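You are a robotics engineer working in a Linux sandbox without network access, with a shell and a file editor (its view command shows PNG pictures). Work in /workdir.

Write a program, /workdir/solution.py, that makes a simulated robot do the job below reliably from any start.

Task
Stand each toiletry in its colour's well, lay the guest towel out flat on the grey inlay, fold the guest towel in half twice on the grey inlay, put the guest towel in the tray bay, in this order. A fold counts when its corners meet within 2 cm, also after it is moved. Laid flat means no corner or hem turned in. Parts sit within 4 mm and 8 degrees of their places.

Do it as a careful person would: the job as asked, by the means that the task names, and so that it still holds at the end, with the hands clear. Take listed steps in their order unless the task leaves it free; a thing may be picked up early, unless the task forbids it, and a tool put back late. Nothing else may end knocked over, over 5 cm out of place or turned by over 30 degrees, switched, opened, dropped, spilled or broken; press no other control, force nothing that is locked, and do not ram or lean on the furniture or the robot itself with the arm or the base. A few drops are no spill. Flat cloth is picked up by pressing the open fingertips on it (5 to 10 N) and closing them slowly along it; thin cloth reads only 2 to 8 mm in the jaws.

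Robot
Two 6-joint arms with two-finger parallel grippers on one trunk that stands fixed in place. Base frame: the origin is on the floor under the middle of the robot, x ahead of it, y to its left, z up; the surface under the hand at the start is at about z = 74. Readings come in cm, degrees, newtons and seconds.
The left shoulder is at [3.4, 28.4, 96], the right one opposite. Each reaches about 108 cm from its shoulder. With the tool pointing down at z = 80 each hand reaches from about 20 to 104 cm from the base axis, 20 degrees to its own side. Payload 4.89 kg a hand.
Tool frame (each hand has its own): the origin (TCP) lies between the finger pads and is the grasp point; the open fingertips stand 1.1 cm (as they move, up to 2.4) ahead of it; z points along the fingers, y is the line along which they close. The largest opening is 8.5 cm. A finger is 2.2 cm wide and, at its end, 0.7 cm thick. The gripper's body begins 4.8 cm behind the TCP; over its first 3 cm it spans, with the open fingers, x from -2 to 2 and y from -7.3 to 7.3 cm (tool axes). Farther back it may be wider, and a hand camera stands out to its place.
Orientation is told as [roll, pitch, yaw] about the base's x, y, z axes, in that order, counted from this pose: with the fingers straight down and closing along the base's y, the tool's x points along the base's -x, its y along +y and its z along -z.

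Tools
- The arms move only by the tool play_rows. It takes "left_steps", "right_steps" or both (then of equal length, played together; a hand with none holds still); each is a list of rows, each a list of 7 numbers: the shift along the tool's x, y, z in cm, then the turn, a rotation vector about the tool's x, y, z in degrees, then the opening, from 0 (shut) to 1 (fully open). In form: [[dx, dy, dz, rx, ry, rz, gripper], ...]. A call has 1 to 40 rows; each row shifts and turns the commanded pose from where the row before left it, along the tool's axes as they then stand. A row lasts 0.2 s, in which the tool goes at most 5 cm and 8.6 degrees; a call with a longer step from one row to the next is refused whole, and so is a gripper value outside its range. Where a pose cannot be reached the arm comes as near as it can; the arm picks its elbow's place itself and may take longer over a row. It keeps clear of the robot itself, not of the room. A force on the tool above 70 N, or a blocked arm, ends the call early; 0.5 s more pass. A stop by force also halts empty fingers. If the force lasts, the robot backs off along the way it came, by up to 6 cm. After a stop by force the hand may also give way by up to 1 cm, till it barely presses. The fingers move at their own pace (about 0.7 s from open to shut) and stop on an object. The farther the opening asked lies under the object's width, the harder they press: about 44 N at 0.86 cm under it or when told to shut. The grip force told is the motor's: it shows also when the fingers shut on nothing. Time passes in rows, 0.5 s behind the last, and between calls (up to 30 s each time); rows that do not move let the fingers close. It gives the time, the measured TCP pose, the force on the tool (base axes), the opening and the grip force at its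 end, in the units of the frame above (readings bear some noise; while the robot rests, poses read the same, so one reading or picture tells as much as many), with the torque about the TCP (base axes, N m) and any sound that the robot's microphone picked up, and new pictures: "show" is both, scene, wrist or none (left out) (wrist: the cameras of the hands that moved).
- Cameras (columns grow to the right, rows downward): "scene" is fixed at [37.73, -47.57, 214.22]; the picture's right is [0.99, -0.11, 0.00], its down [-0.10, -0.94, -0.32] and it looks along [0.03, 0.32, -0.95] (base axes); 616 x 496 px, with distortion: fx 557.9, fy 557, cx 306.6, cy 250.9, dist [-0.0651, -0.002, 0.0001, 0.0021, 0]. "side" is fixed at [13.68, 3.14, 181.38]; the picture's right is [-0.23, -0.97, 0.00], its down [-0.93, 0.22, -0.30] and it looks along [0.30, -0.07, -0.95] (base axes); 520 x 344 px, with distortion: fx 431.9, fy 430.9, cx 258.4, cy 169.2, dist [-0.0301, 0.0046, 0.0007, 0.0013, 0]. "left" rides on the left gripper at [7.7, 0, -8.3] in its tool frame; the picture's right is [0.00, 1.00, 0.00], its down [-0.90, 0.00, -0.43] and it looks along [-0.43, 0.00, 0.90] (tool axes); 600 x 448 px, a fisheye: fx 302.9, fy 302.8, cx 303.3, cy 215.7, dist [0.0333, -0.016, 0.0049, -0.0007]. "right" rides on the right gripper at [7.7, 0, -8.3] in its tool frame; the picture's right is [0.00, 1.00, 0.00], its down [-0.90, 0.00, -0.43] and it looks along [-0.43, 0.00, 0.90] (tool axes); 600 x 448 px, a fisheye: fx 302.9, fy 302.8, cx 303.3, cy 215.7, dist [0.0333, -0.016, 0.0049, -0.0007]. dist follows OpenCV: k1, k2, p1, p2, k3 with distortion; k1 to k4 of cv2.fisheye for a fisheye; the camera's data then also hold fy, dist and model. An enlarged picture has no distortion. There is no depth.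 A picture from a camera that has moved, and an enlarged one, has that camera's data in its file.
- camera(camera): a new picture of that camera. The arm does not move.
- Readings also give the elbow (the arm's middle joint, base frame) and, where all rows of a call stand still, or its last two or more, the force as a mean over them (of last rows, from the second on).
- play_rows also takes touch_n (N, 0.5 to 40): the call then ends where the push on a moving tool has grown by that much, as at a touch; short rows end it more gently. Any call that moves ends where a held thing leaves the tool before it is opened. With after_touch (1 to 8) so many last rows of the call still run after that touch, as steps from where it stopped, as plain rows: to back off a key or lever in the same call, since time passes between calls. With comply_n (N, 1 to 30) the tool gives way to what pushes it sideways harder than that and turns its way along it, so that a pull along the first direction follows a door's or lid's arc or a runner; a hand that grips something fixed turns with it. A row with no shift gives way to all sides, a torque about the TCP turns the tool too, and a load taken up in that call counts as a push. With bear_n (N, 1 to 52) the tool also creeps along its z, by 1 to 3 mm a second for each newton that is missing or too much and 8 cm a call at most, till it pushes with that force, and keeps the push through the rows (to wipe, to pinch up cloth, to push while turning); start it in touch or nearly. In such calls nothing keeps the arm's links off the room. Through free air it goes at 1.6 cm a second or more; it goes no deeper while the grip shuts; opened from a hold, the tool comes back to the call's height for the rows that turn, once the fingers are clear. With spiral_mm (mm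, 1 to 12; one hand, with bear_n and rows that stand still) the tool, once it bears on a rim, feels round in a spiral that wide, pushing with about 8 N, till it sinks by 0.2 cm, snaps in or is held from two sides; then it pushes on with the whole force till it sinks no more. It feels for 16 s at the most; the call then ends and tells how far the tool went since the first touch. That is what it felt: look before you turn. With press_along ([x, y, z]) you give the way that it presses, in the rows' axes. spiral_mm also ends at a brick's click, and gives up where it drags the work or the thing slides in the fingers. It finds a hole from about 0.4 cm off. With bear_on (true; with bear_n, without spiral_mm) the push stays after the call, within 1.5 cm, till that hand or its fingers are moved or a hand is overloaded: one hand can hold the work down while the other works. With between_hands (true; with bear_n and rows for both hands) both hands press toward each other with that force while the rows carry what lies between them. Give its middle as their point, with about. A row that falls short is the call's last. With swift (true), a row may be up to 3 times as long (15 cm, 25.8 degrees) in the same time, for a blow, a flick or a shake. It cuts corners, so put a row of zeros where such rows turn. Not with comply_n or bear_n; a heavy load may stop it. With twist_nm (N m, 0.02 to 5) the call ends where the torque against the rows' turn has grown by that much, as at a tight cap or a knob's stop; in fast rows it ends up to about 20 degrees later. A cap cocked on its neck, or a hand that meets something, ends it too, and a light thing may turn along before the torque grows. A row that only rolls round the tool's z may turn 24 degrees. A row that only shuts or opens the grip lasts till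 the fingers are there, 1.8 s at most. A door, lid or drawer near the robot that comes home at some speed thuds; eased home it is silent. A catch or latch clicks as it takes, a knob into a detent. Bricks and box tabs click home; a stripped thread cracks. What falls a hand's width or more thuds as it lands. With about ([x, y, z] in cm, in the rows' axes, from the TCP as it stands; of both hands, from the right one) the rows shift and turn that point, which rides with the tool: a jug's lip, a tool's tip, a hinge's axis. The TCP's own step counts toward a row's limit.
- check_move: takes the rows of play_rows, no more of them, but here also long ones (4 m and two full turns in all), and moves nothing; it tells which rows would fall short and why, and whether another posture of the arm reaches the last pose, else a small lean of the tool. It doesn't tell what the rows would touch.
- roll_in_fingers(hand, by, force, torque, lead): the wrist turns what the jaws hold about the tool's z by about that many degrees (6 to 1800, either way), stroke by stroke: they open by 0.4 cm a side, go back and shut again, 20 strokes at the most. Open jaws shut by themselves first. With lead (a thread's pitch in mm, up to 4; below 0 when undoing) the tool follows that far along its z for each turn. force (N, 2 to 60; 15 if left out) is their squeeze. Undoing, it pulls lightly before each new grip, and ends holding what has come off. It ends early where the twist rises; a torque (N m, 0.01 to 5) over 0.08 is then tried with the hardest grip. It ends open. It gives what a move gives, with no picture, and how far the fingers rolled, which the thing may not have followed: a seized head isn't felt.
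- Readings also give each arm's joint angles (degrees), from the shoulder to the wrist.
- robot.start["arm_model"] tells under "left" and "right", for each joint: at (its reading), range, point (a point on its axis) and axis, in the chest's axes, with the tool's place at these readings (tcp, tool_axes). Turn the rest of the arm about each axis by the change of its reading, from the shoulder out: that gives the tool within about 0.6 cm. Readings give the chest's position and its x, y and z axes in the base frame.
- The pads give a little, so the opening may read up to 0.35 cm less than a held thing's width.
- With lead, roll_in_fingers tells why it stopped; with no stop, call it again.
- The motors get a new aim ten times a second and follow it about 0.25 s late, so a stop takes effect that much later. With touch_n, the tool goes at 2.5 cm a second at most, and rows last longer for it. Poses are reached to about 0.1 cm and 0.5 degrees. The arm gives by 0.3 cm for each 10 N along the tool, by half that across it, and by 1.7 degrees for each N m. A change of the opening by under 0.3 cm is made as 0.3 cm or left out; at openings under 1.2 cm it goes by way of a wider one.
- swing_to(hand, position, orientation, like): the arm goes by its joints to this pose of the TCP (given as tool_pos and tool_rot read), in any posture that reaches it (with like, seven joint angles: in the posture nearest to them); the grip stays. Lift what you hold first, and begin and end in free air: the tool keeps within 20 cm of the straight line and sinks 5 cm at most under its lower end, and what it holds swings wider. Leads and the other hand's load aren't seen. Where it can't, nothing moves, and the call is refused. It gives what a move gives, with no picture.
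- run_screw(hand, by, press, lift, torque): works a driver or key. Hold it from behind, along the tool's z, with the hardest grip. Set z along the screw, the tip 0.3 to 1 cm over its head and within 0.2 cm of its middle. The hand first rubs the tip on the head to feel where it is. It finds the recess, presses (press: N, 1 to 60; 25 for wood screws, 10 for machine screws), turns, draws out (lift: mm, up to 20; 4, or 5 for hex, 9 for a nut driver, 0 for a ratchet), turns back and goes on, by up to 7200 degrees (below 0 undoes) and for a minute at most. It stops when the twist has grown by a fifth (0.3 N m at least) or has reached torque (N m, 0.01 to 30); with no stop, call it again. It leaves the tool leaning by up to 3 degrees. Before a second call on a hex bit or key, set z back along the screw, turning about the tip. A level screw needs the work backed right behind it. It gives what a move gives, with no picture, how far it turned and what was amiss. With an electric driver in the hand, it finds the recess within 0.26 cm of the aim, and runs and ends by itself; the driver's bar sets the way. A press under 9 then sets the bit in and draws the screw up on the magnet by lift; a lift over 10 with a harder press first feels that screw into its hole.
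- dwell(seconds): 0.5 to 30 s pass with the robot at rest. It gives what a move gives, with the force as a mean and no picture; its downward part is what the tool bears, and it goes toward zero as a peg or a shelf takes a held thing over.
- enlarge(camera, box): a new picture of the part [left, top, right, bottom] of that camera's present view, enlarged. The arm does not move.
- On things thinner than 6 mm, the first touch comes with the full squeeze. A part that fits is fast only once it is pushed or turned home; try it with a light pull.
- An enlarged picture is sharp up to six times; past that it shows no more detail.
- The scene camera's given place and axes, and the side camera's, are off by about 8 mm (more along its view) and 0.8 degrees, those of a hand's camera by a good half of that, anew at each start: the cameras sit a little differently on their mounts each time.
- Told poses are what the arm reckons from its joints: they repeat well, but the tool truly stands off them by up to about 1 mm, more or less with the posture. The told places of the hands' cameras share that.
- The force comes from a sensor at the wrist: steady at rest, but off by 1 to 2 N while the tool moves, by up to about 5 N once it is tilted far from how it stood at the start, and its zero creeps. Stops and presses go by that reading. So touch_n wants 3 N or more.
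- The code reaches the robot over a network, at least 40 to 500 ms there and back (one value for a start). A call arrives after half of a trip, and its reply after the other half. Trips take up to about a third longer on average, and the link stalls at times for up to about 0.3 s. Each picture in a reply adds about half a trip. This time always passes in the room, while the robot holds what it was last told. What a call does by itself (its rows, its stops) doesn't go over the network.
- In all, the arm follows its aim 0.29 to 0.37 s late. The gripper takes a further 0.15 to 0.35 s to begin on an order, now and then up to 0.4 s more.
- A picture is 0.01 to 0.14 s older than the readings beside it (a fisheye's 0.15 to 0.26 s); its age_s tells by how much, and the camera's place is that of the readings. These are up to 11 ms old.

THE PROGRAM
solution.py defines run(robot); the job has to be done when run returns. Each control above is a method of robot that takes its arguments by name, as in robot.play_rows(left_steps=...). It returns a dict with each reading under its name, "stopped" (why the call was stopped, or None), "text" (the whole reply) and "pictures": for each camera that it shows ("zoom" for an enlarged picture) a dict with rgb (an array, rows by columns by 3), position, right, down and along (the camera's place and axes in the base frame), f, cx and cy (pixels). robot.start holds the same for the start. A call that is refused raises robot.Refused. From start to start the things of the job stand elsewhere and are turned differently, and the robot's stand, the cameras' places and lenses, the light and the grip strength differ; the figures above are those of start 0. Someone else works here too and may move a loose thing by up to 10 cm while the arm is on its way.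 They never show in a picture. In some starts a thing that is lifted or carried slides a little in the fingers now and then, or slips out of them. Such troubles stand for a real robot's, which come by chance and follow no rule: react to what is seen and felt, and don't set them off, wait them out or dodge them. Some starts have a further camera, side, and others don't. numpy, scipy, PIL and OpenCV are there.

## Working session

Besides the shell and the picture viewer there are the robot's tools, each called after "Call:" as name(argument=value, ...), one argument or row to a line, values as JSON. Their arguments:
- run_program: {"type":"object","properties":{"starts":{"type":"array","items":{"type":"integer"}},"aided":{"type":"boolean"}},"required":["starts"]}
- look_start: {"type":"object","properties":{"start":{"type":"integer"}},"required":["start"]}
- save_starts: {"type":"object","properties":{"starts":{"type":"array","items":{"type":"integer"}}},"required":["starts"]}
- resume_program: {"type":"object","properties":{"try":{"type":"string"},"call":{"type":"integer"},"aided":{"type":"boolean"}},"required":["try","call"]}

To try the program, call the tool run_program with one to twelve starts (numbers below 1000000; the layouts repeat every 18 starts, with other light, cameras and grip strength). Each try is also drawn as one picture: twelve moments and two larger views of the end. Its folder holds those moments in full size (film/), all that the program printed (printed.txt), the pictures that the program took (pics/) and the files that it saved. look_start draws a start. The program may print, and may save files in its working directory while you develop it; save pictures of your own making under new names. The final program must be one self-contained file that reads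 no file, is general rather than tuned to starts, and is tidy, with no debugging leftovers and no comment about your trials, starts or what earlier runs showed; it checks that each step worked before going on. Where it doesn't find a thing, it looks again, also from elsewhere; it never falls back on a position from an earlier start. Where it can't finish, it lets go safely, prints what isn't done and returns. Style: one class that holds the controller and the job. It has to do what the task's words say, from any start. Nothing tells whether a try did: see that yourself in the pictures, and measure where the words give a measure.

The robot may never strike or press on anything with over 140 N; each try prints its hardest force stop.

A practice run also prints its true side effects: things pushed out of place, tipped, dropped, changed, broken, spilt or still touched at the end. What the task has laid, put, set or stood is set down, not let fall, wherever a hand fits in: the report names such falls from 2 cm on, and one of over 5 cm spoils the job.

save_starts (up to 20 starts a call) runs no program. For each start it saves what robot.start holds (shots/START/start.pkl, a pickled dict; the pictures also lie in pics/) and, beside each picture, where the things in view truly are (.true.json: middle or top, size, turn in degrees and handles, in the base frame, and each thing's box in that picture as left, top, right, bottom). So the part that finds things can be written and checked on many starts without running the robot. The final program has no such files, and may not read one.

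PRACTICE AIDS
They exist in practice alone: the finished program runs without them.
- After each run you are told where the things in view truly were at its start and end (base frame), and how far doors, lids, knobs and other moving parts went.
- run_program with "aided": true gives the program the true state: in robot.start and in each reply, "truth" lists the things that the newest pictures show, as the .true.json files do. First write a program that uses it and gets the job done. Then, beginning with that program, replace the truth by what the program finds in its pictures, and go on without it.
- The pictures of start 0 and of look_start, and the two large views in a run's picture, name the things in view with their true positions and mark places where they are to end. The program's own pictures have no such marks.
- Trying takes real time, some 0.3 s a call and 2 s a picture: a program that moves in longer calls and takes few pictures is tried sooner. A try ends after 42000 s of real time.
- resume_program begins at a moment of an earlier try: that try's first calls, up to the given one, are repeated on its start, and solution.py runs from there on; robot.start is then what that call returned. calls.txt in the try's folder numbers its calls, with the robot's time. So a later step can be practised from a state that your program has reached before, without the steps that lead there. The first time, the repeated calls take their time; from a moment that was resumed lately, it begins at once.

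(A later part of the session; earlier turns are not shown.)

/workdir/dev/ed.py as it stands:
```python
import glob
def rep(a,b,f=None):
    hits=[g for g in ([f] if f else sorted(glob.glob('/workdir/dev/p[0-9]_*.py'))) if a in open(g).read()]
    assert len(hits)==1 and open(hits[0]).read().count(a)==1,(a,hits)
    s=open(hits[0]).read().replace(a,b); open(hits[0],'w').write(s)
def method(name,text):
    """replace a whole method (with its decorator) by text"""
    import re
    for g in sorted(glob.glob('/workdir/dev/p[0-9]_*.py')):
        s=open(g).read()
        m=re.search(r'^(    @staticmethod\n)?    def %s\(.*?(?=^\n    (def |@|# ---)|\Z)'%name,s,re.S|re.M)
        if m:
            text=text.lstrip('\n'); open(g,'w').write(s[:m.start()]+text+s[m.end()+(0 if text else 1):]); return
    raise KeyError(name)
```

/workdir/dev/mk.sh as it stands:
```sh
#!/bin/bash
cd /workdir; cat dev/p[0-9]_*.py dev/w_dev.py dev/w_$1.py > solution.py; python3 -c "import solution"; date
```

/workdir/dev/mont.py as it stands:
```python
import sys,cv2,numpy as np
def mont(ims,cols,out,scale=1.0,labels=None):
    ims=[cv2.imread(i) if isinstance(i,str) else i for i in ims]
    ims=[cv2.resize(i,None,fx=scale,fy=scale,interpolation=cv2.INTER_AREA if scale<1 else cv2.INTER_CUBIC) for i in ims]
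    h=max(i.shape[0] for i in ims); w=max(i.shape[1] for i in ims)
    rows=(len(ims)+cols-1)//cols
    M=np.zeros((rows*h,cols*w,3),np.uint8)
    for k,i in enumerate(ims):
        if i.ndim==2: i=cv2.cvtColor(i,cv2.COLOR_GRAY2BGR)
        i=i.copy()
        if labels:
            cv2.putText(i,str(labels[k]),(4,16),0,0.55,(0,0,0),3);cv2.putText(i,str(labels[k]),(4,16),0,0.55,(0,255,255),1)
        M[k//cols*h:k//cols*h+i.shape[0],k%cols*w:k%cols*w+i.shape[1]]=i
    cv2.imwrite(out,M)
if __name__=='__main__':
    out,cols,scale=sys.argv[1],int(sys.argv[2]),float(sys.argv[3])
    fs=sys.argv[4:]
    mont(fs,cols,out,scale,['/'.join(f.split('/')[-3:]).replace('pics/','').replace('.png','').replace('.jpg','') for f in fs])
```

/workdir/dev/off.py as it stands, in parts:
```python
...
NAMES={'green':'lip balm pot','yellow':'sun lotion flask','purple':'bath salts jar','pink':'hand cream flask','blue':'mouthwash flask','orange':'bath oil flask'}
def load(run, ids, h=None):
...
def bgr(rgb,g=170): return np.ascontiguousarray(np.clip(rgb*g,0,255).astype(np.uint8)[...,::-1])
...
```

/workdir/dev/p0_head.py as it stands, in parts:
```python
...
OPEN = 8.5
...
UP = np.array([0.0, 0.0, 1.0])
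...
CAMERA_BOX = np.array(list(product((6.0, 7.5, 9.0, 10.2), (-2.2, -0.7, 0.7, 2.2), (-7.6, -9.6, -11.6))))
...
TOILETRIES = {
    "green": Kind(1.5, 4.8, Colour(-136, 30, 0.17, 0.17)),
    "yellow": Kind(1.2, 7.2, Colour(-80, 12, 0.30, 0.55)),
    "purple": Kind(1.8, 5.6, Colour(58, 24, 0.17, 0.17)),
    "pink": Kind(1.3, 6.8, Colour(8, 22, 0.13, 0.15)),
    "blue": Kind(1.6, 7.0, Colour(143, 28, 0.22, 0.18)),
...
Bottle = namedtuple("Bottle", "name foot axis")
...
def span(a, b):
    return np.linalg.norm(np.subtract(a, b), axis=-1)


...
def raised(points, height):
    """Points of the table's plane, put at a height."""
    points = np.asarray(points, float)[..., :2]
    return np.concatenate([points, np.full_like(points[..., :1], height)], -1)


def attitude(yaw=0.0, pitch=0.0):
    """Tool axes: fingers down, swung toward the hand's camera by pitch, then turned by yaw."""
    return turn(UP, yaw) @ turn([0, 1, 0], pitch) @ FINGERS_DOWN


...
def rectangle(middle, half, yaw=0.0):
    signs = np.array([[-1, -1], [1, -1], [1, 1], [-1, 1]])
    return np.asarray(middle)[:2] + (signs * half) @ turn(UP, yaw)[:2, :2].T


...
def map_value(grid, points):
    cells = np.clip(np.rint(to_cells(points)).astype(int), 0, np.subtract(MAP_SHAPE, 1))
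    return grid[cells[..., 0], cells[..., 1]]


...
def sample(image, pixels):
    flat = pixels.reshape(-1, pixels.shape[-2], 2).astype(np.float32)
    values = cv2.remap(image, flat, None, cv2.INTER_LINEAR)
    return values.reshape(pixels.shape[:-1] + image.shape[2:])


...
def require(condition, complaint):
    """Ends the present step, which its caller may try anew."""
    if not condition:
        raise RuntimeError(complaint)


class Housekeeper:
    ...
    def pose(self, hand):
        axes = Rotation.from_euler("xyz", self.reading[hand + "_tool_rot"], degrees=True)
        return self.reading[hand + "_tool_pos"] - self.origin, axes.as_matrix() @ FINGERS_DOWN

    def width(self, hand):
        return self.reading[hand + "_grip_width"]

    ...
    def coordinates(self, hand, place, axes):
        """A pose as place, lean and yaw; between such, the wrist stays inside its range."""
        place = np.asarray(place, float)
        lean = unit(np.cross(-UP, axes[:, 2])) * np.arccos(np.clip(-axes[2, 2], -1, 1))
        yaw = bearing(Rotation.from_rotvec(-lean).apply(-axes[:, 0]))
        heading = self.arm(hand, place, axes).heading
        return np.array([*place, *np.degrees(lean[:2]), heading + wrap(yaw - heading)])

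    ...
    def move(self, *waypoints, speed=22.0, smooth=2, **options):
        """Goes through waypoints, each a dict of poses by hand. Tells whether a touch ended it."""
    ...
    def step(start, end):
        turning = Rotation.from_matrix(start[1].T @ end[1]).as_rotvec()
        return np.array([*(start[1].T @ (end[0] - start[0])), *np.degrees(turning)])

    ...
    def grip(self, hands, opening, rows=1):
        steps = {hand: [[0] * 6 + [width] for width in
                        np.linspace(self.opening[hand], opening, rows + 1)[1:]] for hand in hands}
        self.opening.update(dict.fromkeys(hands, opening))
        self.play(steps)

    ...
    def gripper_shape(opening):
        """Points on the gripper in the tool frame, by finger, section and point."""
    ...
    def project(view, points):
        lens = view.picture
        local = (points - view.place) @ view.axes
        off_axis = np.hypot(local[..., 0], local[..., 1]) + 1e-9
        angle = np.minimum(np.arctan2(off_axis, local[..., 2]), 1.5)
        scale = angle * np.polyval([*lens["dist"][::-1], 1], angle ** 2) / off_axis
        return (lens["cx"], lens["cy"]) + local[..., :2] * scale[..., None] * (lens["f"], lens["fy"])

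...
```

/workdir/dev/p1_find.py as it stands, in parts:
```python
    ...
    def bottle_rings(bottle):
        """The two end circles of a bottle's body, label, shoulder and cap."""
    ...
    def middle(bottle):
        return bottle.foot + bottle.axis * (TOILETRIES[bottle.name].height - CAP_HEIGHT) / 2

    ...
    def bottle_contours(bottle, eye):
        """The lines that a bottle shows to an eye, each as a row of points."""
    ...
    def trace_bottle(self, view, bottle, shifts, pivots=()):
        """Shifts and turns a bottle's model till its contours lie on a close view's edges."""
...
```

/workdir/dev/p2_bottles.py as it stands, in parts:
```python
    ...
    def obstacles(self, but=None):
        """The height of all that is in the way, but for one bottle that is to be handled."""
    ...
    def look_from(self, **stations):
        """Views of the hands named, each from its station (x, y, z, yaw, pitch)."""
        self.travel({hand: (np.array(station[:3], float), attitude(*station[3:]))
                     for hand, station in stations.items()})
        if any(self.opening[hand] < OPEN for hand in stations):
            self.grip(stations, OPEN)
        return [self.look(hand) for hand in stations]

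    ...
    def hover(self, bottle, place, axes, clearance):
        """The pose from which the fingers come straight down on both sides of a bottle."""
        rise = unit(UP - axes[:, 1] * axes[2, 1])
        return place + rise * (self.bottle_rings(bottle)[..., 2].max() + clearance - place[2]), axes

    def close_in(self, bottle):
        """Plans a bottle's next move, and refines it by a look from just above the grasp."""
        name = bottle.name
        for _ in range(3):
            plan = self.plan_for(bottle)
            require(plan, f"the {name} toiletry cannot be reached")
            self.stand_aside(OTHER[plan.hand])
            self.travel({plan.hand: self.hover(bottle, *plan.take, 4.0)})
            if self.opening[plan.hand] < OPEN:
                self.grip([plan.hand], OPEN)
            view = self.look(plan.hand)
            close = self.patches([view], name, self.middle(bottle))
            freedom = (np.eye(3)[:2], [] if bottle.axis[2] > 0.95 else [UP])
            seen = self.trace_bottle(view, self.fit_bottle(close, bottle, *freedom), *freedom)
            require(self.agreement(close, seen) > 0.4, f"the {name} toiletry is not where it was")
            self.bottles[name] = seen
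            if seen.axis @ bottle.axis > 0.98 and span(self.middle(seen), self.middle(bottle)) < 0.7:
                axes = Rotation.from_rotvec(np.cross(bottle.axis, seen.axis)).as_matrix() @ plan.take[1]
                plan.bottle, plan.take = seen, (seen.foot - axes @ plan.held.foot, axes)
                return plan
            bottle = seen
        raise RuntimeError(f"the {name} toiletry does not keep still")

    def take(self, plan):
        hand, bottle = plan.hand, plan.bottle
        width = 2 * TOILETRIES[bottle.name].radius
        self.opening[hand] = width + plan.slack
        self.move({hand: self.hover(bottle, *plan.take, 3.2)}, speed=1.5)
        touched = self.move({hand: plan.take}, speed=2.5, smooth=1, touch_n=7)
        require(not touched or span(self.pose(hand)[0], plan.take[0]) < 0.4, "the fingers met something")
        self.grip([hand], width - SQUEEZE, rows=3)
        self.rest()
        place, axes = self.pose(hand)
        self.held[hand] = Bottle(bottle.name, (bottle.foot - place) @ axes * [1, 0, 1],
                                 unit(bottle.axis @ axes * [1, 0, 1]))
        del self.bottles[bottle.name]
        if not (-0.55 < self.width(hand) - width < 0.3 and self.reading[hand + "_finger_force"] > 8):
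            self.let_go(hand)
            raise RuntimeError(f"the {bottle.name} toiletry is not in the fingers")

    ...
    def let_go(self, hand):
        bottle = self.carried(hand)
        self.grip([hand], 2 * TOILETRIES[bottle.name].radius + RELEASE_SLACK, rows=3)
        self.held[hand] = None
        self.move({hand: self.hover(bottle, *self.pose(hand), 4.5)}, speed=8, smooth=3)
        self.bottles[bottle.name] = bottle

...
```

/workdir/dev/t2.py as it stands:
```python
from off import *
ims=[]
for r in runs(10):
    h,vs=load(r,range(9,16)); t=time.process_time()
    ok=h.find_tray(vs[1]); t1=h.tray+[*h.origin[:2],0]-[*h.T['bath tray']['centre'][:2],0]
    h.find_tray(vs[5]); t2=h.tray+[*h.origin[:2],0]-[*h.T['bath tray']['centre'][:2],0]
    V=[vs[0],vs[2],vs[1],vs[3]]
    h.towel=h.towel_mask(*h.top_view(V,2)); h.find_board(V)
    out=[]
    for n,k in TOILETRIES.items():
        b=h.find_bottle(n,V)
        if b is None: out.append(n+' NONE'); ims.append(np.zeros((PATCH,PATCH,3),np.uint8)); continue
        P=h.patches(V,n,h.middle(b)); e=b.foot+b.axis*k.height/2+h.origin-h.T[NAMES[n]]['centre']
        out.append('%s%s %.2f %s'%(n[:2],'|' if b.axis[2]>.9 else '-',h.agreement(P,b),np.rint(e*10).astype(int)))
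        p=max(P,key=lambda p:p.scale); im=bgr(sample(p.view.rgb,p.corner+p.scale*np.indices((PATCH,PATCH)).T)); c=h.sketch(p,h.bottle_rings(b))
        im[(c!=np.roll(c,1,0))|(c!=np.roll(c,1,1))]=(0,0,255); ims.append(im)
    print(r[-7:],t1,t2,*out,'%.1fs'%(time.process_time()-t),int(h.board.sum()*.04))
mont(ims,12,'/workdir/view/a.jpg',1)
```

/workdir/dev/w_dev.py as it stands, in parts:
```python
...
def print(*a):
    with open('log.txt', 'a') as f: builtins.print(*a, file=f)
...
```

```bash
cd /workdir/dev && cat > /tmp/e1.py <<'EOF'
import sys; sys.path.insert(0,'/workdir/dev')
from ed import *
method('travel','''
    def clear_level(self, hand, poses):
        """The lowest height of the TCP at which hand and load clear everything in these poses."""
        heights = cv2.dilate(self.obstacles(), np.ones((21, 21)))
        points = [self.gripper_shape(self.opening[hand]), self.gripper_shape(self.width(hand)), CAMERA_BOX]
        points += [self.bottle_rings(self.held[hand])] if self.held[hand] else []
        points = np.vstack([part.reshape(-1, 3) for part in points])
        body = np.vstack([raised(place, 0) + points @ axes.T for place, axes in poses])
        return (map_value(heights, body) + 1.5 - body[:, 2]).max()

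    def travel(self, goals):
        """Takes hands to poses by way of a height that clears everything."""
        lifted, arrived = {}, {}
        for hand, goal in goals.items():
            start = self.pose(hand)
            ends = [self.coordinates(hand, *pose) for pose in (start, goal)]
            level = self.clear_level(hand, map(self.pose_at, np.linspace(*ends, 30)))
            lifted[hand] = (raised(start[0], max(start[0][2], level)), start[1])
            arrived[hand] = (raised(goal[0], max(goal[0][2], level)), goal[1])
        self.move(lifted, lifted, arrived, arrived, goals)
        for hand, goal in goals.items():
            miss = self.step(self.pose(hand), goal)
            require(span(miss[:3], 0) < 0.6 and span(miss[3:], 0) < 3, f"the {hand} arm fell short")
''')
rep('''            self.travel({plan.hand: self.hover(bottle, *plan.take, 4.0)})
            if self.opening[plan.hand] < OPEN:
                self.grip([plan.hand], OPEN)
''','''            self.opening[plan.hand] = OPEN
            place, axes = self.hover(bottle, *plan.take, 4.0)
            place[2] = max(place[2], self.clear_level(plan.hand, [(place, axes)]))
            self.travel({plan.hand: (place, axes)})
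''')
rep('''        self.opening[hand] = width + plan.slack
        self.move({hand: self.hover(bottle, *plan.take, 3.2)}, speed=1.5)
''','''        self.grip([hand], width + plan.slack)
        self.move({hand: self.hover(bottle, *plan.take, 3.2)}, speed=6)
''')
rep('''        self.travel({hand: (np.array(station[:3], float), attitude(*station[3:]))
                     for hand, station in stations.items()})
        if any(self.opening[hand] < OPEN for hand in stations):
            self.grip(stations, OPEN)
''','''        self.opening.update(dict.fromkeys(stations, OPEN))
        self.travel({hand: (np.array(station[:3], float), attitude(*station[3:]))
                     for hand, station in stations.items()})
''')
rep('''        self.move({hand: self.hover(bottle, *self.pose(hand), 4.5)}, speed=8, smooth=3)
''','''        place, axes = self.hover(bottle, *self.pose(hand), 3.0)
        self.move({hand: (place, axes)}, {hand: (raised(place, 13), axes)}, speed=8, smooth=3)
''')
EOF
python3 /tmp/e1.py && ./mk.sh b && python3 t2.py | cut -c1-260
```

```text
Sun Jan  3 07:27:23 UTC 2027
_start1 [-0.02  0.03  0.11] [ 0.1  -0.04  0.09] gr- 0.80 [ 0 -1  0] ye| 0.77 [-2  0  0] pu| 0.77 [-1 -1  0] pi- 0.82 [0 0 0] bl- 0.81 [-1  0  0] or| 0.68 [-1  0  0] 4.8s 328
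_start3 [-0.01  0.   -0.05] [ 0.1   0.04 -0.01] gr| 0.70 [1 1 0] ye| 0.68 [1 2 0] pu- 0.81 [1 2 0] pi| 0.73 [2 2 0] bl- 0.80 [0 1 0] or- 0.70 [1 1 0] 5.0s 327
_start4 [0.02 0.   0.04] [ 0.1  -0.04  0.1 ] gr- 0.83 [ 0 -1  0] ye- 0.71 [0 0 0] pu| 0.58 [0 0 0] pi| 0.76 [0 0 0] bl- 0.80 [0 0 0] or| 0.63 [ 0 -1  0] 5.9s 339
_start5 [-0.01  0.03 -0.22] [ 0.1   0.05 -0.1 ] gr| 0.73 [ 0 -3  0] ye- 0.86 [-1 -1  0] pu| 0.77 [-1 -2  0] pi- 0.85 [-1 -1  0] bl| 0.77 [-1 -1  0] or- 0.80 [-1 -2  0] 4.7s 332
_start6 [ 0.04  0.08 -0.  ] [0.07 0.01 0.13] gr| 0.62 [-1  1  0] ye| 0.68 [-1  0  0] pu| 0.78 [-1  1  0] pi| 0.72 [-1  1  0] bl| 0.76 [-1  1  0] or| 0.76 [0 1 0] 5.5s 333
_start8 [-0.02 -0.01  0.12] [ 0.01 -0.01  0.17] gr| 0.69 [0 1 0] ye| 0.78 [0 0 0] pu| 0.78 [0 1 0] pi| 0.48 [0 1 0] bl- 0.79 [-1  0  0] or| 0.67 [0 0 0] 5.6s 321
_start9 [ 0.08  0.05 -0.09] [ 0.14 -0.07  0.03] gr| 0.68 [2 0 0] ye| 0.63 [3 0 0] pu- 0.78 [2 0 0] pi| 0.73 [ 2 -1  0] bl| 0.70 [2 0 0] or| 0.66 [ 3 -1  0] 5.5s 332
start10 [-0.03  0.01  0.07] [-0.06 -0.02  0.14] gr| 0.66 [0 0 0] ye| 0.70 [ 0 -1  0] pu| 0.73 [0 0 0] pi- 0.88 [0 1 0] bl| 0.70 [0 0 0] or| 0.55 [1 1 0] 7.0s 331
start11 [-0.06  0.04 -0.  ] [-0.01  0.05  0.06] gr- 0.82 [ 1 -1  0] ye| 0.69 [ 1 -1  0] pu| 0.76 [ 1 -1  0] pi- 0.84 [2 0 0] bl| 0.74 [ 1 -1  0] or- 0.85 [ 1 -1  0] 4.9s 327
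start13 [ 0.05  0.   -0.11] [ 0.08 -0.    0.02] gr- 0.78 [ 1 -2  0] ye| 0.67 [ 1 -2  0] pu| 0.69 [ 0 -3  0] pi| 0.65 [ 1 -3  0] bl| 0.64 [ 1 -1  0] or- 0.80 [ 1 -3  0] 4.7s 328
start15 [-0.03  0.05 -0.01] [0.05 0.11 0.11] gr| 0.75 [1 0 0] ye| 0.82 [ 1 -1  0] pu- 0.83 [0 1 0] pi| 0.69 [1 0 0] bl- 0.76 [ 1 -1  0] or| 0.78 [1 0 0] 5.1s 334
start17 [-0.02 -0.04 -0.14] [ 0.25  0.07 -0.2 ] gr- 0.80 [1 0 0] ye| 0.53 [1 1 0] pu- 0.83 [3 2 0] pi| 0.72 [ 1 -2  0] bl- 0.80 [1 0 0] or| 0.68 [1 1 0] 3.9s 336
```

Call:
run_program(
  starts=[5,12,14],
  aided=true,
)

```text
start 5: the program ran to its end; ended at 749 s after 358 calls; force stops 0; side effects: none; picture: runs/013_start5/film.png
truly, at the start (base frame, cm): bath oil flask middle [36.8, 24.6, 75.4], turned 94.0 degrees; mouthwash flask middle [68.2, 23.3, 78.4], turned -86.0 degrees; hand cream flask middle [63.0, 35.0, 75.3], turned 3.0 degrees; bath salts jar middle [70.2, 29.3, 77.7], turned 92.0 degrees; sun lotion flask middle [58.6, 15.8, 75.2], turned 13.0 degrees; lip balm pot middle [47.5, 29.2, 77.3], turned -16.0 degrees; guest towel middle [61.9, -3.5, 76.2], its own corners [[58.0, -3.9, 74.3], [71.1, -11.1, 74.3], [73.1, 2.1, 74.3], [46.1, -3.0, 74.3]], 26% lying open; grey inlay top [56.0, -6.0, 74.0], turned -90.0 degrees; tray bay top [55.0, -43.1, 74.6], turned -90.0 degrees; work board middle [55.6, 24.9, 74.4], turned -86.0 degrees; bath tray middle [55.0, -46.5, 75.1], turned -90.0 degrees; letter flap of flat 7 middle [66.2, -69.6, 104.0], turned to -0.0 degrees (shut 0.0, open 80.0); letter box door of flat 7 middle [66.2, -69.6, 100.7], turned to 0.0 degrees (shut 0.0, open 88.0)
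truly, at the end (base frame, cm): bath oil flask middle [67.2, -55.1, 78.4], turned -26.0 degrees; mouthwash flask middle [62.3, -55.0, 78.1], turned 154.0 degrees; hand cream flask middle [57.4, -55.0, 78.0], turned 70.0 degrees; bath salts jar middle [52.5, -54.9, 77.4], turned 48.0 degrees; sun lotion flask middle [47.5, -55.0, 78.2], turned -18.0 degrees; lip balm pot middle [42.7, -54.9, 77.0], turned -61.0 degrees; guest towel middle [61.9, -3.5, 76.2], its own corners [[58.0, -3.9, 74.3], [71.1, -11.1, 74.3], [73.1, 2.1, 74.3], [46.1, -3.0, 74.3]], 26% lying open; grey inlay top [56.0, -6.0, 74.0], turned -90.0 degrees; tray bay top [55.0, -43.0, 74.6], turned -90.0 degrees; work board middle [55.6, 24.9, 74.4], turned -86.0 degrees; bath tray middle [55.0, -46.5, 75.1], turned -90.0 degrees
truly, parts that move: letter flap of flat 7 turns from 0 (shut) to 80 (open) degrees: -0 at the start, -0 to -0 on the way, -0 at the end; letter box door of flat 7 turns from 0 (shut) to 88 (open) degrees: 0 at the start, 0 to 0 on the way, 0 at the end; letter box door of flat 8 turns from 0 (shut) to 88 (open) degrees: 0 at the start, 0 to 0 on the way, 0 at the end; letter box door of flat 6 turns from 0 (shut) to 88 (open) degrees: 0 at the start, 0 to 0 on the way, 0 at the end; letter box lock of flat 7 turns from 0 (shut) to 90 (open) degrees: 0 at the start, 0 to 0 on the way, 0 at the end; letter flap of flat 8 turns from 0 (shut) to 80 (open) degrees: -0 at the start, -0 to -0 on the way, -0 at the end; letter box door of flat 5 turns from 0 (shut) to 88 (open) degrees: 0 at the start, 0 to 0 on the way, 0 at the end
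True fails 5 real 791

start 12: the program ran to its end; ended at 562 s after 246 calls; force stops 0; side effects: none; picture: runs/013_start12/film.png
truly, at the start (base frame, cm): bath oil flask middle [66.5, 25.1, 78.7], turned -90.0 degrees; mouthwash flask middle [51.7, 21.4, 78.4], turned -152.0 degrees; hand cream flask middle [59.8, 16.6, 75.3], turned -180.0 degrees; bath salts jar middle [63.5, 30.2, 77.7], turned -176.0 degrees; sun lotion flask middle [79.5, 31.4, 75.2], turned -93.0 degrees; lip balm pot middle [48.6, 30.3, 77.3], turned -82.0 degrees; guest towel middle [57.5, -6.3, 76.4], its own corners [[53.6, -6.6, 74.3], [66.1, -13.9, 74.3], [69.0, -1.7, 74.3], [41.6, -5.1, 74.3]], 26% lying open; grey inlay top [61.0, -6.0, 74.0], turned -90.0 degrees; tray bay top [60.0, -43.1, 74.6], turned -90.0 degrees; work board middle [60.0, 25.5, 74.4], turned -90.0 degrees; bath tray middle [60.0, -46.5, 75.1], turned -90.0 degrees; letter box door of flat 8 middle [44.2, -69.6, 100.7], turned to 0.0 degrees (shut 0.0, open 88.0); letter flap of flat 8 middle [44.2, -69.6, 104.0], turned to -0.0 degrees (shut 0.0, open 80.0); letter box door of flat 7 middle [71.2, -69.6, 100.7], turned to 0.0 degrees (shut 0.0, open 88.0); letter flap of flat 7 middle [71.2, -69.6, 104.0], turned to -0.0 degrees (shut 0.0, open 80.0); letter box door of flat 6 middle [44.2, -69.6, 113.2], turned to 0.0 degrees (shut 0.0, open 88.0)
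truly, at the end (base frame, cm): bath oil flask middle [72.2, -55.1, 78.4], turned 165.0 degrees; mouthwash flask middle [67.4, -55.1, 78.1], turned 148.0 degrees; hand cream flask middle [62.5, -55.1, 78.0], turned 161.0 degrees; bath salts jar middle [57.5, -55.1, 77.4], turned 64.0 degrees; sun lotion flask middle [52.7, -55.1, 78.2], turned -41.0 degrees; lip balm pot middle [47.8, -55.1, 77.0], turned 158.0 degrees; guest towel middle [57.5, -6.3, 76.4], its own corners [[53.6, -6.6, 74.3], [66.1, -13.9, 74.3], [69.0, -1.7, 74.3], [41.6, -5.1, 74.3]], 26% lying open; tray bay top [60.0, -43.1, 74.6], turned -90.0 degrees; work board middle [60.0, 25.5, 74.4], turned -90.0 degrees; bath tray middle [60.0, -46.5, 75.1], turned -90.0 degrees
truly, parts that move: letter box door of flat 8 turns from 0 (shut) to 88 (open) degrees: 0 at the start, 0 to 0 on the way, 0 at the end; letter flap of flat 8 turns from 0 (shut) to 80 (open) degrees: -0 at the start, -0 to -0 on the way, -0 at the end; letter box door of flat 7 turns from 0 (shut) to 88 (open) degrees: 0 at the start, 0 to 0 on the way, 0 at the end; letter flap of flat 7 turns from 0 (shut) to 80 (open) degrees: -0 at the start, -0 to -0 on the way, -0 at the end; letter box door of flat 6 turns from 0 (shut) to 88 (open) degrees: 0 at the start, 0 to 0 on the way, 0 at the end; letter box lock of flat 8 turns from 0 (shut) to 90 (open) degrees: 0 at the start, 0 to 0 on the way, 0 at the end; letter box lock of flat 7 turns from 0 (shut) to 90 (open) degrees: 0 at the start, 0 to 0 on the way, 0 at the end; letter flap of flat 6 turns from 0 (shut) to 80 (open) degrees: -0 at the start, -0 to -0 on the way, -0 at the end
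True fails 0 real 583

start 14: the program ran to its end; ended at 532 s after 244 calls; force stops 0; side effects: none; picture: runs/013_start14/film.png
truly, at the start (base frame, cm): bath oil flask middle [41.2, 34.3, 78.7], turned 163.0 degrees; mouthwash flask middle [70.8, 19.2, 75.6], turned 7.0 degrees; hand cream flask middle [47.6, 34.4, 78.3], turned -76.0 degrees; bath salts jar middle [58.1, 34.9, 77.7], turned 0.0 degrees; sun lotion flask middle [54.1, 27.2, 78.5], turned -11.0 degrees; lip balm pot middle [43.2, 27.1, 77.3], turned 103.0 degrees; guest towel middle [57.4, 9.4, 76.3], its own corners [[53.4, 8.6, 74.3], [66.7, 2.4, 74.3], [66.3, 13.2, 74.3], [41.6, 8.6, 74.3]], 27% lying open; grey inlay top [56.0, -1.0, 74.0], turned -90.0 degrees; tray bay top [55.0, -38.1, 74.6], turned -90.0 degrees; work board middle [55.3, 31.8, 74.4], turned -92.0 degrees; bath tray middle [55.0, -41.5, 75.1], turned -90.0 degrees; letter box door of flat 7 middle [66.2, -64.6, 100.7], turned to 0.0 degrees (shut 0.0, open 88.0)
truly, at the end (base frame, cm): bath oil flask middle [67.1, -50.0, 78.4], turned 28.0 degrees; mouthwash flask middle [62.3, -49.9, 78.1], turned -78.0 degrees; hand cream flask middle [57.4, -50.0, 78.0], turned 164.0 degrees; bath salts jar middle [52.5, -50.0, 77.4], turned -129.0 degrees; sun lotion flask middle [47.6, -50.0, 78.2], turned -87.0 degrees; lip balm pot middle [42.8, -50.0, 77.0], turned -3.0 degrees; guest towel middle [57.4, 9.4, 76.3], its own corners [[53.4, 8.6, 74.3], [66.7, 2.4, 74.3], [66.3, 13.2, 74.3], [41.6, 8.6, 74.3]], 27% lying open; grey inlay top [56.0, -1.0, 74.0], turned -90.0 degrees; tray bay top [55.0, -38.0, 74.6], turned -90.0 degrees; work board middle [55.3, 31.8, 74.4], turned -92.0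 degrees; bath tray middle [55.0, -41.5, 75.1], turned -90.0 degrees
truly, parts that move: letter box door of flat 7 turns from 0 (shut) to 88 (open) degrees: 0 at the start, 0 to 0 on the way, 0 at the end; letter box door of flat 8 turns from 0 (shut) to 88 (open) degrees: 0 at the start, 0 to 0 on the way, 0 at the end; letter flap of flat 8 turns from 0 (shut) to 80 (open) degrees: -0 at the start, -0 to -0 on the way, -0 at the end; letter box door of flat 6 turns from 0 (shut) to 88 (open) degrees: 0 at the start, 0 to 0 on the way, 0 at the end; letter flap of flat 6 turns from 0 (shut) to 80 (open) degrees: -0 at the start, -0 to -0 on the way, -0 at the end; letter box lock of flat 8 turns from 0 (shut) to 90 (open) degrees: 0 at the start, 0 to 0 on the way, 0 at the end; letter box lock of flat 7 turns from 0 (shut) to 90 (open) degrees: 0 at the start, 0 to 0 on the way, 0 at the end; letter flap of flat 7 turns from 0 (shut) to 80 (open) degrees: -0 at the start, -0 to -0 on the way, -0 at the end
True fails 1 real 550
```

```bash
cd /workdir/runs && for r in 013_start5 013_start14; do echo == $r; grep -B2 FAILED $r/log.txt | cut -c1-250; done; grep -h "SLID" 013_*/log.txt | cut -c1-200; grep -h HELD 013_start5/log.txt | cut -c1-170 | head -20
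```

```text
== 013_start5
  #55 t108 stand_toiletries>advance_a_toiletry>put>travel r [  3.49 -31.55  10.62  -4.18 -10.83 -22.57] F[-0.8  0.2 -0.9] w1.68/0 stopped in row 9 (right hand): the held thing left the tool; the commanded pose is now the measured one
advance_a_toiletry: stopped in row 9 (right hand): the held thing left the tool; the commanded pose is now the measured one
FAILED advance_a_toiletry
--
  #110 t227 stand_toiletries>advance_a_toiletry>put>travel l [11.37 27.17 14.43  0.04 -0.2  11.8 ] F[-0.2 -0.3  0.8] w2.31/0 stopped in row 5 (left hand): the held thing left the tool; the commanded pose is now the measured one
advance_a_toiletry: stopped in row 5 (left hand): the held thing left the tool; the commanded pose is now the measured one
FAILED advance_a_toiletry
--
  #175 t369 stand_toiletries>advance_a_toiletry>put>travel r [ -4.24 -13.52   6.05 -17.38 -20.34 -24.96] F[-1.8  1.  -1.1] w1.72/0 stopped in row 5 (right hand): the held thing left the tool; the commanded pose is now the measured one
advance_a_toiletry: stopped in row 5 (right hand): the held thing left the tool; the commanded pose is now the measured one
FAILED advance_a_toiletry
--
  #240 V72 right stand_toiletries>advance_a_toiletry>close_in
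advance_a_toiletry: the purple toiletry is not where it was
FAILED advance_a_toiletry
--
  #325 V98 right stand_toiletries>advance_a_toiletry>close_in
advance_a_toiletry: the green toiletry is not where it was
FAILED advance_a_toiletry
== 013_start14
  #141 V43 right stand_toiletries>advance_a_toiletry>close_in
advance_a_toiletry: the purple toiletry is not where it was
FAILED advance_a_toiletry
SLID orange 0.51/0.59 err [-0.02  0.02 -0.12] tilt 1/1 | fit 0.80 err [-0.41 -0.09  0.86] tilt 1/16 dfoot [-1.41 -0.38  1.12]
SLID pink 0.42/0.50 err [-0.01  0.02 -0.13] tilt 0/0 | fit 0.71 err [-0.37 -0.08  0.42] tilt 0/16 dfoot [-1.27 -0.34  0.69]
SLID purple 0.50/0.58 err [ 0.06 -0.02 -0.04] tilt 0/0 | fit 0.80 err [ 0.37 -0.21 -0.24] tilt 0/15 dfoot [ 0.94 -0.55 -0.11]
SLID yellow 0.53/0.60 err [-0.28  0.21  0.3 ] tilt 1/0 | fit 0.72 err [ 0.1  -0.16  0.21] tilt 1/4 dfoot [ 0.57 -0.57 -0.08]
SLID green 0.50/0.57 err [ 0.06 -0.11 -0.01] tilt 0/0 | fit 0.85 err [ 0.15 -0.17  0.09] tilt 0/15 dfoot [ 0.64 -0.37  0.18]
HELD orange 0.54/0.64 err [ 0.04 -0.12  0.05] tilt 90/90 | fit 0.64 err [ 0.04 -0.12 -0.23] tilt 90/89 dfoot [ 0.   -0.   -0.32]
HELD orange 0.52/0.60 err [-0.    0.06 -0.1 ] tilt 0/0 | fit 0.69 err [-0.55 -0.08  0.04] tilt 0/11 dfoot [-1.22 -0.32  0.2 ]
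HELD orange 0.77/0.85 err [-0.55 -0.12  0.78] tilt 16/0 | fit 0.78 err [-0.57 -0.13  0.77] tilt 16/0 dfoot [-0.02 -0.   -0.01]
HELD orange 0.63/0.71 err [ 0.04 -0.04  0.  ] tilt 0/0 | fit 0.66 err [ 0.14 -0.22 -0.12] tilt 0/1 dfoot [ 0.08 -0.14 -0.13]
HELD blue 0.51/0.59 err [-0.06 -0.1   0.02] tilt 1/0 | fit 0.57 err [ 0.02 -0.17  0.02] tilt 1/1 dfoot [ 0.14 -0.13  0.  ]
HELD blue 0.65/0.71 err [0.07 0.06 0.05] tilt 1/0 | fit 0.67 err [ 0.17 -0.   -0.03] tilt 1/1 dfoot [ 0.15 -0.08 -0.08]
HELD pink 0.54/0.63 err [ 0.1  -0.04  0.06] tilt 90/90 | fit 0.63 err [ 0.05 -0.09 -0.24] tilt 90/89 dfoot [-0.06 -0.06 -0.39]
HELD pink 0.69/0.80 err [-0.45 -0.13  0.32] tilt 16/0 | fit 0.75 err [-0.48 -0.14  0.89] tilt 16/0 dfoot [-0.02 -0.    0.57]
HELD pink 0.49/0.61 err [-0.03 -0.04  0.15] tilt 0/0 | fit 0.55 err [ 0.16 -0.15 -0.06] tilt 0/1 dfoot [ 0.27 -0.16 -0.21]
HELD purple 0.72/0.86 err [ 0.34 -0.22 -0.31] tilt 15/0 | fit 0.79 err [ 0.29 -0.19  0.06] tilt 15/0 dfoot [-0.04  0.02  0.37]
HELD purple 0.46/0.58 err [0.02 0.   0.16] tilt 0/0 | fit 0.60 err [ 0.14 -0.07 -0.12] tilt 0/1 dfoot [ 0.14 -0.08 -0.28]
HELD yellow 0.72/0.75 err [ 0.08 -0.21  0.11] tilt 6/0 | fit 0.72 err [ 0.13 -0.26  0.11] tilt 6/0 dfoot [ 0.06 -0.06  0.01]
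HELD yellow 0.64/0.72 err [ 0.03 -0.02 -0.02] tilt 0/0 | fit 0.67 err [ 0.27 -0.08 -0.2 ] tilt 0/1 dfoot [ 0.16 -0.04 -0.18]
HELD green 0.87/0.90 err [ 0.17 -0.14  0.06] tilt 15/0 | fit 0.87 err [ 0.17 -0.14  0.09] tilt 15/0 dfoot [-0.    0.    0.03]
HELD green 0.58/0.67 err [ 0.09 -0.07 -0.02] tilt 0/0 | fit 0.61 err [ 0.25 -0.16 -0.29] tilt 0/0 dfoot [ 0.14 -0.08 -0.27]
```

```bash
cd /workdir/runs && grep -n -B1 "SLID" 013_*/log.txt | grep -v SLID | cut -c1-100; cat ../dev/t6.py; grep -n -B8 -A12 "SLID green" 013_start5/log.txt | cut -c1-230
```

```text
013_start5/log.txt-89-  #73 V25 right and_toiletries>advance_a_toiletry>put>has_slid
--
013_start5/log.txt-242-  #193 V59 right and_toiletries>advance_a_toiletry>put>has_slid
--
013_start5/log.txt-290-  #231 V70 left and_toiletries>advance_a_toiletry>put>has_slid
--
013_start5/log.txt-351-  #279 V86 left and_toiletries>advance_a_toiletry>put>has_slid
--
013_start5/log.txt-398-  #316 V96 left and_toiletries>advance_a_toiletry>put>has_slid
from off import *
import re
r=sys.argv[1]; ims=[]; name=None; rng=np.random.default_rng(0); out=[]
for l in open(r+'/log.txt'):
    m=re.match(r"TAKE \w+ Bottle\(name='(\w+)'.*?axis=array\((.*?)\).*\] \[(.*?)\] cost",l)
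    if m: name=m[1]; a0=unit(eval(m[2])); a1=unit(np.array(m[3].split(),float))
    m=re.match(r'  #\d+ V(\d+) (\w+) .*>(take|has_slid)',l)
    if not m: continue
    h,(v,)=load(r,[int(m[1])]); t=h.T.get(NAMES[name])
    if not t or 3<t['tilt']<87: continue
    a=a0 if m[3]=='take' else a1
    b=Bottle(name,t['centre']-h.origin-a*TOILETRIES[name].height/2,a); R=h.pose(m[2])[1]
    dof=(np.eye(3)[:2],[] if a[2]>.9 else [UP]) if m[3]=='take' else (R.T[::2],[R[:,1]])
    b0=h.nudged(b,*dof,rng.choice([-.35,.35],len(dof[0])+len(dof[1])))
    f=h.trace_bottle(v,b0,*dof); P=h.patches([v],name,h.middle(b))
    out.append('%s %s %s %.2f>%.2f a%.2f %s %.0f;'%(m[1],m[3][0],name[:2],h.sharpness(v,b0),h.sharpness(v,f),h.agreement(P,f),np.rint((f.foot-b.foot)*10).astype(int),np.degrees(np.arccos(min(f.axis@a,1)))))
    c=h.project(v,h.middle(b))-80; im=bgr(sample(v.rgb,c+np.indices((160,160)).T))
    cv2.polylines(im,np.int32((h.project(v,h.bottle_contours(f,v.place))-c)*16),False,(0,0,255),1,cv2.LINE_AA,4); ims.append(im)
print(*out); mont(ims,12,'/workdir/view/a.jpg',1)
391-  #310 t649 stand_toiletries>advance_a_toiletry>take>grip l [ -8.05  34.96   9.69   7.52  12.87 -29.91] F[-0.7  0.2 -0.2] w4.85/0 
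392-  #311 t650 stand_toiletries>advance_a_toiletry>take l [ -8.08  34.91   8.86   7.56  12.95 -29.91] F[-0.9 -0.5 -0.3] w4.85/0 
393-  #312 t652 stand_toiletries>advance_a_toiletry>take l [ -8.14  34.96   5.43   7.59  12.94 -30.4 ] F[-0.7  0.2 -0.3] w4.85/0 
394-  #313 t654 stand_toiletries>advance_a_toiletry>take>grip l [ -8.14  34.96   5.43   7.59  12.94 -30.4 ] F[-0.6  0.1 -0.2] w2.97/26 
395-  #314 t655 stand_toiletries>advance_a_toiletry>take>rest l [ -8.14  34.96   5.43   7.59  12.94 -30.4 ] F[-0.4  0.2 -0.4] w2.97/26 r [ -0.96 -48.07  19.89 -23.8   -0.08  89.74] F[-0.7  1.4  0.1] w8.48/0 
396-TOOK err [ 0.12 -0.13 -0.  ] tilt 0/0
397-  #315 t659 stand_toiletries>advance_a_toiletry>put>travel l [ -3.69 -14.11   7.12   7.27  13.35 -30.05] F[-0.6  0.5 -0.9] w2.97/27 
398-  #316 V96 left and_toiletries>advance_a_toiletry>put>has_slid
399:SLID green 0.50/0.57 err [ 0.06 -0.11 -0.01] tilt 0/0 | fit 0.85 err [ 0.15 -0.17  0.09] tilt 0/15 dfoot [ 0.64 -0.37  0.18]
400-  #317 t662 stand_toiletries>advance_a_toiletry>put>travel l [ -3.34 -14.35   6.78  14.85  25.72 -29.48] F[-1.6 -0.4 -1.2] w2.97/27 
401-  #318 V97 left and_toiletries>advance_a_toiletry>put>has_slid
402-HELD green 0.87/0.90 err [ 0.17 -0.14  0.06] tilt 15/0 | fit 0.87 err [ 0.17 -0.14  0.09] tilt 15/0 dfoot [-0.    0.    0.03]
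403-  #319 t664 stand_toiletries>advance_a_toiletry>put l [ -3.35 -14.35   4.82  15.06  26.29 -30.15] F[-1.  -0.5 -0.9] w2.97/27 
404-  #320 t666 stand_toiletries>advance_a_toiletry>put l [ -3.44 -14.28   4.6   15.06  26.29 -30.15] F[-1.2 -0.2 -1.3] w2.97/26 stopped in row 5 (left hand): the force on the tool changed by as much as was asked; the commanded po
405-LETGO green [ -4.06 -13.94   0.29] well [ 9.19 34.93 -0.31]
406-  #321 t667 _toiletries>advance_a_toiletry>put>let_go>grip l [ -3.44 -14.28   4.59  15.06  26.29 -30.15] F[-1.2 -0.1 -1.3] w4.22/0 
407-  #322 t670 stand_toiletries>advance_a_toiletry>put>let_go l [ -3.42 -14.32  12.99  15.15  26.24 -30.17] F[-1.2 -0.2 -1.3] w4.22/0 
408-  #323 t674 advance_a_toiletry>close_in>stand_aside>travel l [-4.08 33.   26.13  0.1  -0.3  -0.1 ] F[ 0.  -0.1  0.3] w4.22/0 
409-  #324 t678 _toiletries>advance_a_toiletry>close_in>travel r [ -4.13 -14.     8.83   1.34  -4.92  15.2 ] F[-1.   0.1  0.2] w8.48/0 
410-  #325 V98 right stand_toiletries>advance_a_toiletry>close_in
411-advance_a_toiletry: the green toiletry is not where it was
```

```bash
cd /workdir/dev && cat > t7.py <<'EOF'
from off import *
r='/workdir/runs/013_start5'; ims=[]
for i,name in ((25,'orange'),(26,'orange'),(59,'pink'),(70,'purple'),(96,'green'),(97,'green')):
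    h,(v,)=load(r,[i]); t=[t for t in v.truth if t['name']==NAMES[name]]
    print(i,t)
    c=np.array([200,130]); im=bgr(v.rgb[130:330,200:400]); im=cv2.resize(im,None,fx=1.5,fy=1.5)
    if t:
        b=t[0]['box']; cv2.rectangle(im,(int((b[0]-200)*1.5),int((b[1]-130)*1.5)),(int((b[2]-200)*1.5),int((b[3]-130)*1.5)),(0,0,255))
    ims.append(im)
mont(ims,6,'/workdir/view/a.jpg',1)
EOF
python3 t7.py
```

```text
25 [{'name': 'bath oil flask', 'centre': [52.0, -20.1, 80.4], 'size': [2.8, 2.8, 7.6], 'yaw': 48.0, 'tilt': 1, 'foot_top_z': [76.6, 84.2]}]Traceback (most recent call last):
  File "/workdir/dev/t7.py", line 8, in <module>
    b=t[0]['box']; cv2.rectangle(im,(int((b[0]-200)*1.5),int((b[1]-130)*1.5)),(int((b[2]-200)*1.5),int((b[3]-130)*1.5)),(0,0,255))
      ~~~~^^^^^^^
KeyError: 'box'
```

View /workdir/view/a.jpg

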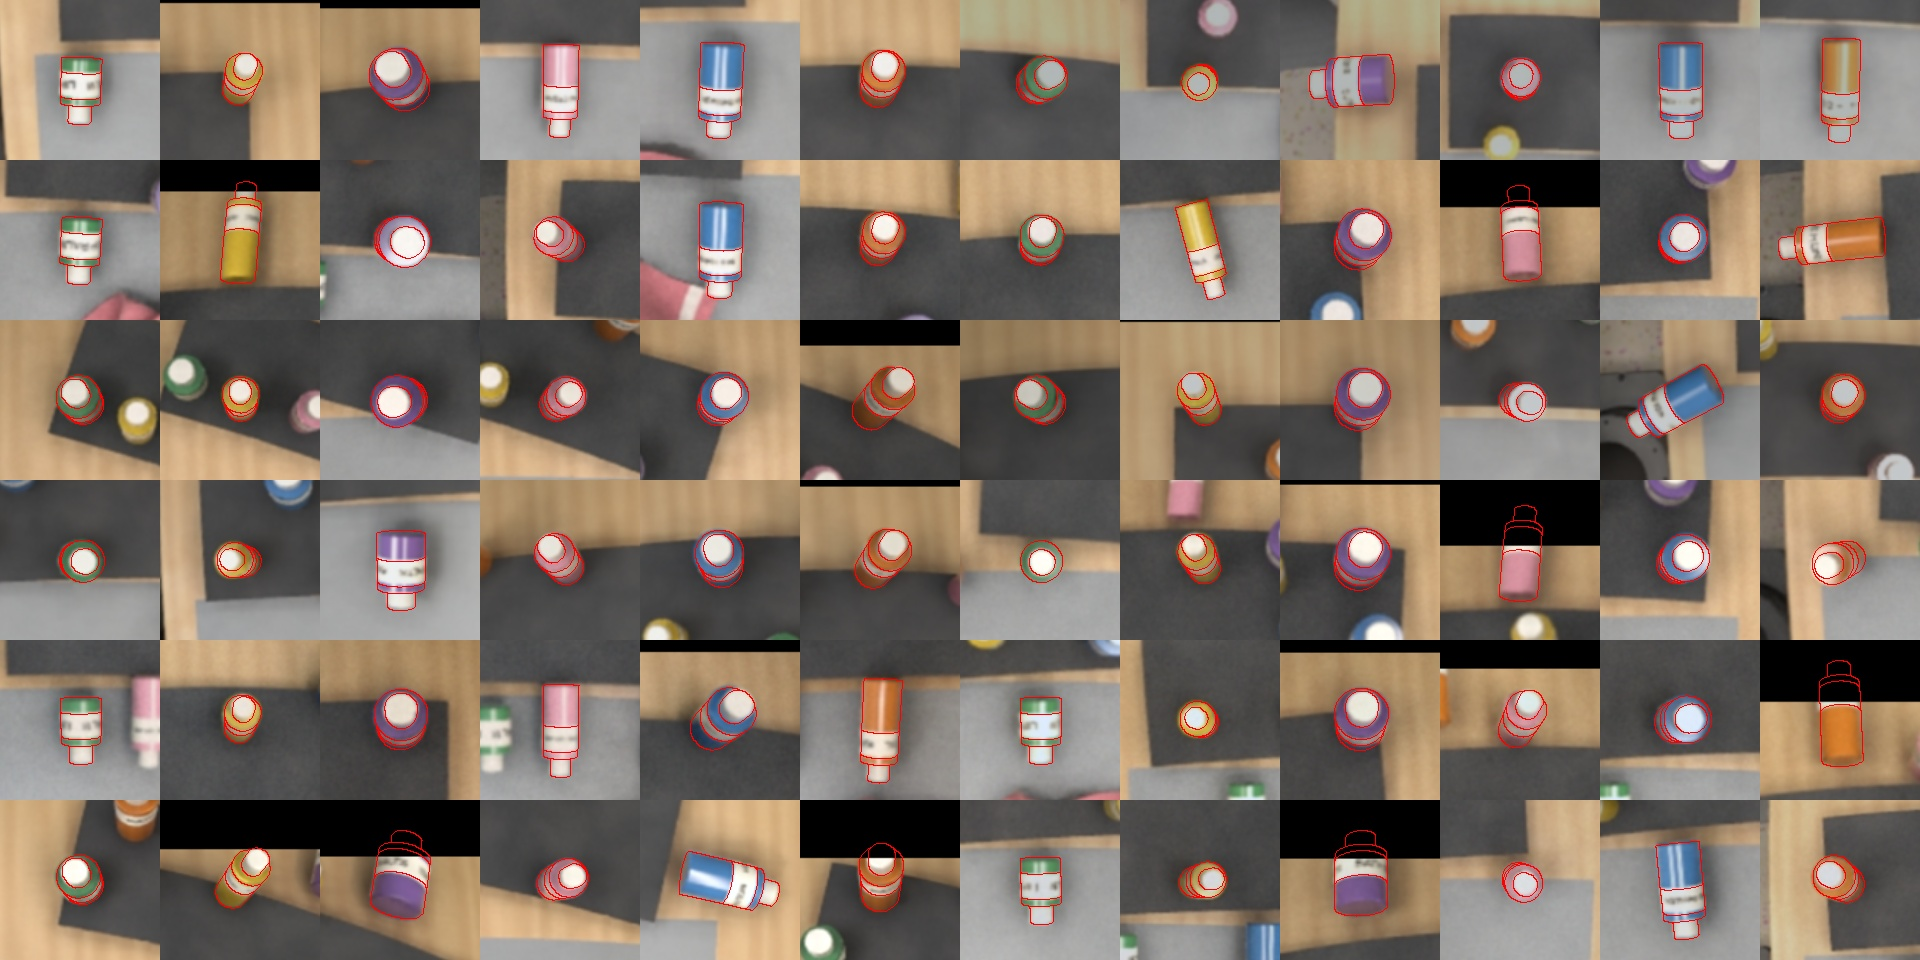

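```bash
cd /workdir/dev && cat > t7.py <<'EOF'
from off import *
r='/workdir/runs/013_start5'; ims=[]
for i,name in ((25,'orange'),(59,'pink'),(70,'purple'),(96,'green')):
    h,(v,)=load(r,[i]); t=[t for t in v.truth if t['name']==NAMES[name]][0]
    b=Bottle(name,t['centre']-h.origin-UP*TOILETRIES[name].height/2,UP); R=h.pose(v.hand)[1]
    f=h.trace_bottle(v,b,R.T[::2],[R[:,1]])
    c=h.project(v,h.middle(b))-90; im=cv2.resize(bgr(sample(v.rgb,c+np.indices((180,180)).T)),None,fx=2,fy=2); ims.append(im.copy())
    for q,col in ((b,(0,255,0)),(f,(0,0,255))): cv2.polylines(im,np.int32((h.project(v,h.bottle_contours(q,v.place))-c)*32),False,col,1,cv2.LINE_AA,4)
    ims.append(im)
mont(ims[::2]+ims[1::2],4,'/workdir/view/a.jpg',.8)
EOF
python3 t7.py
```

```text
(no output)
```

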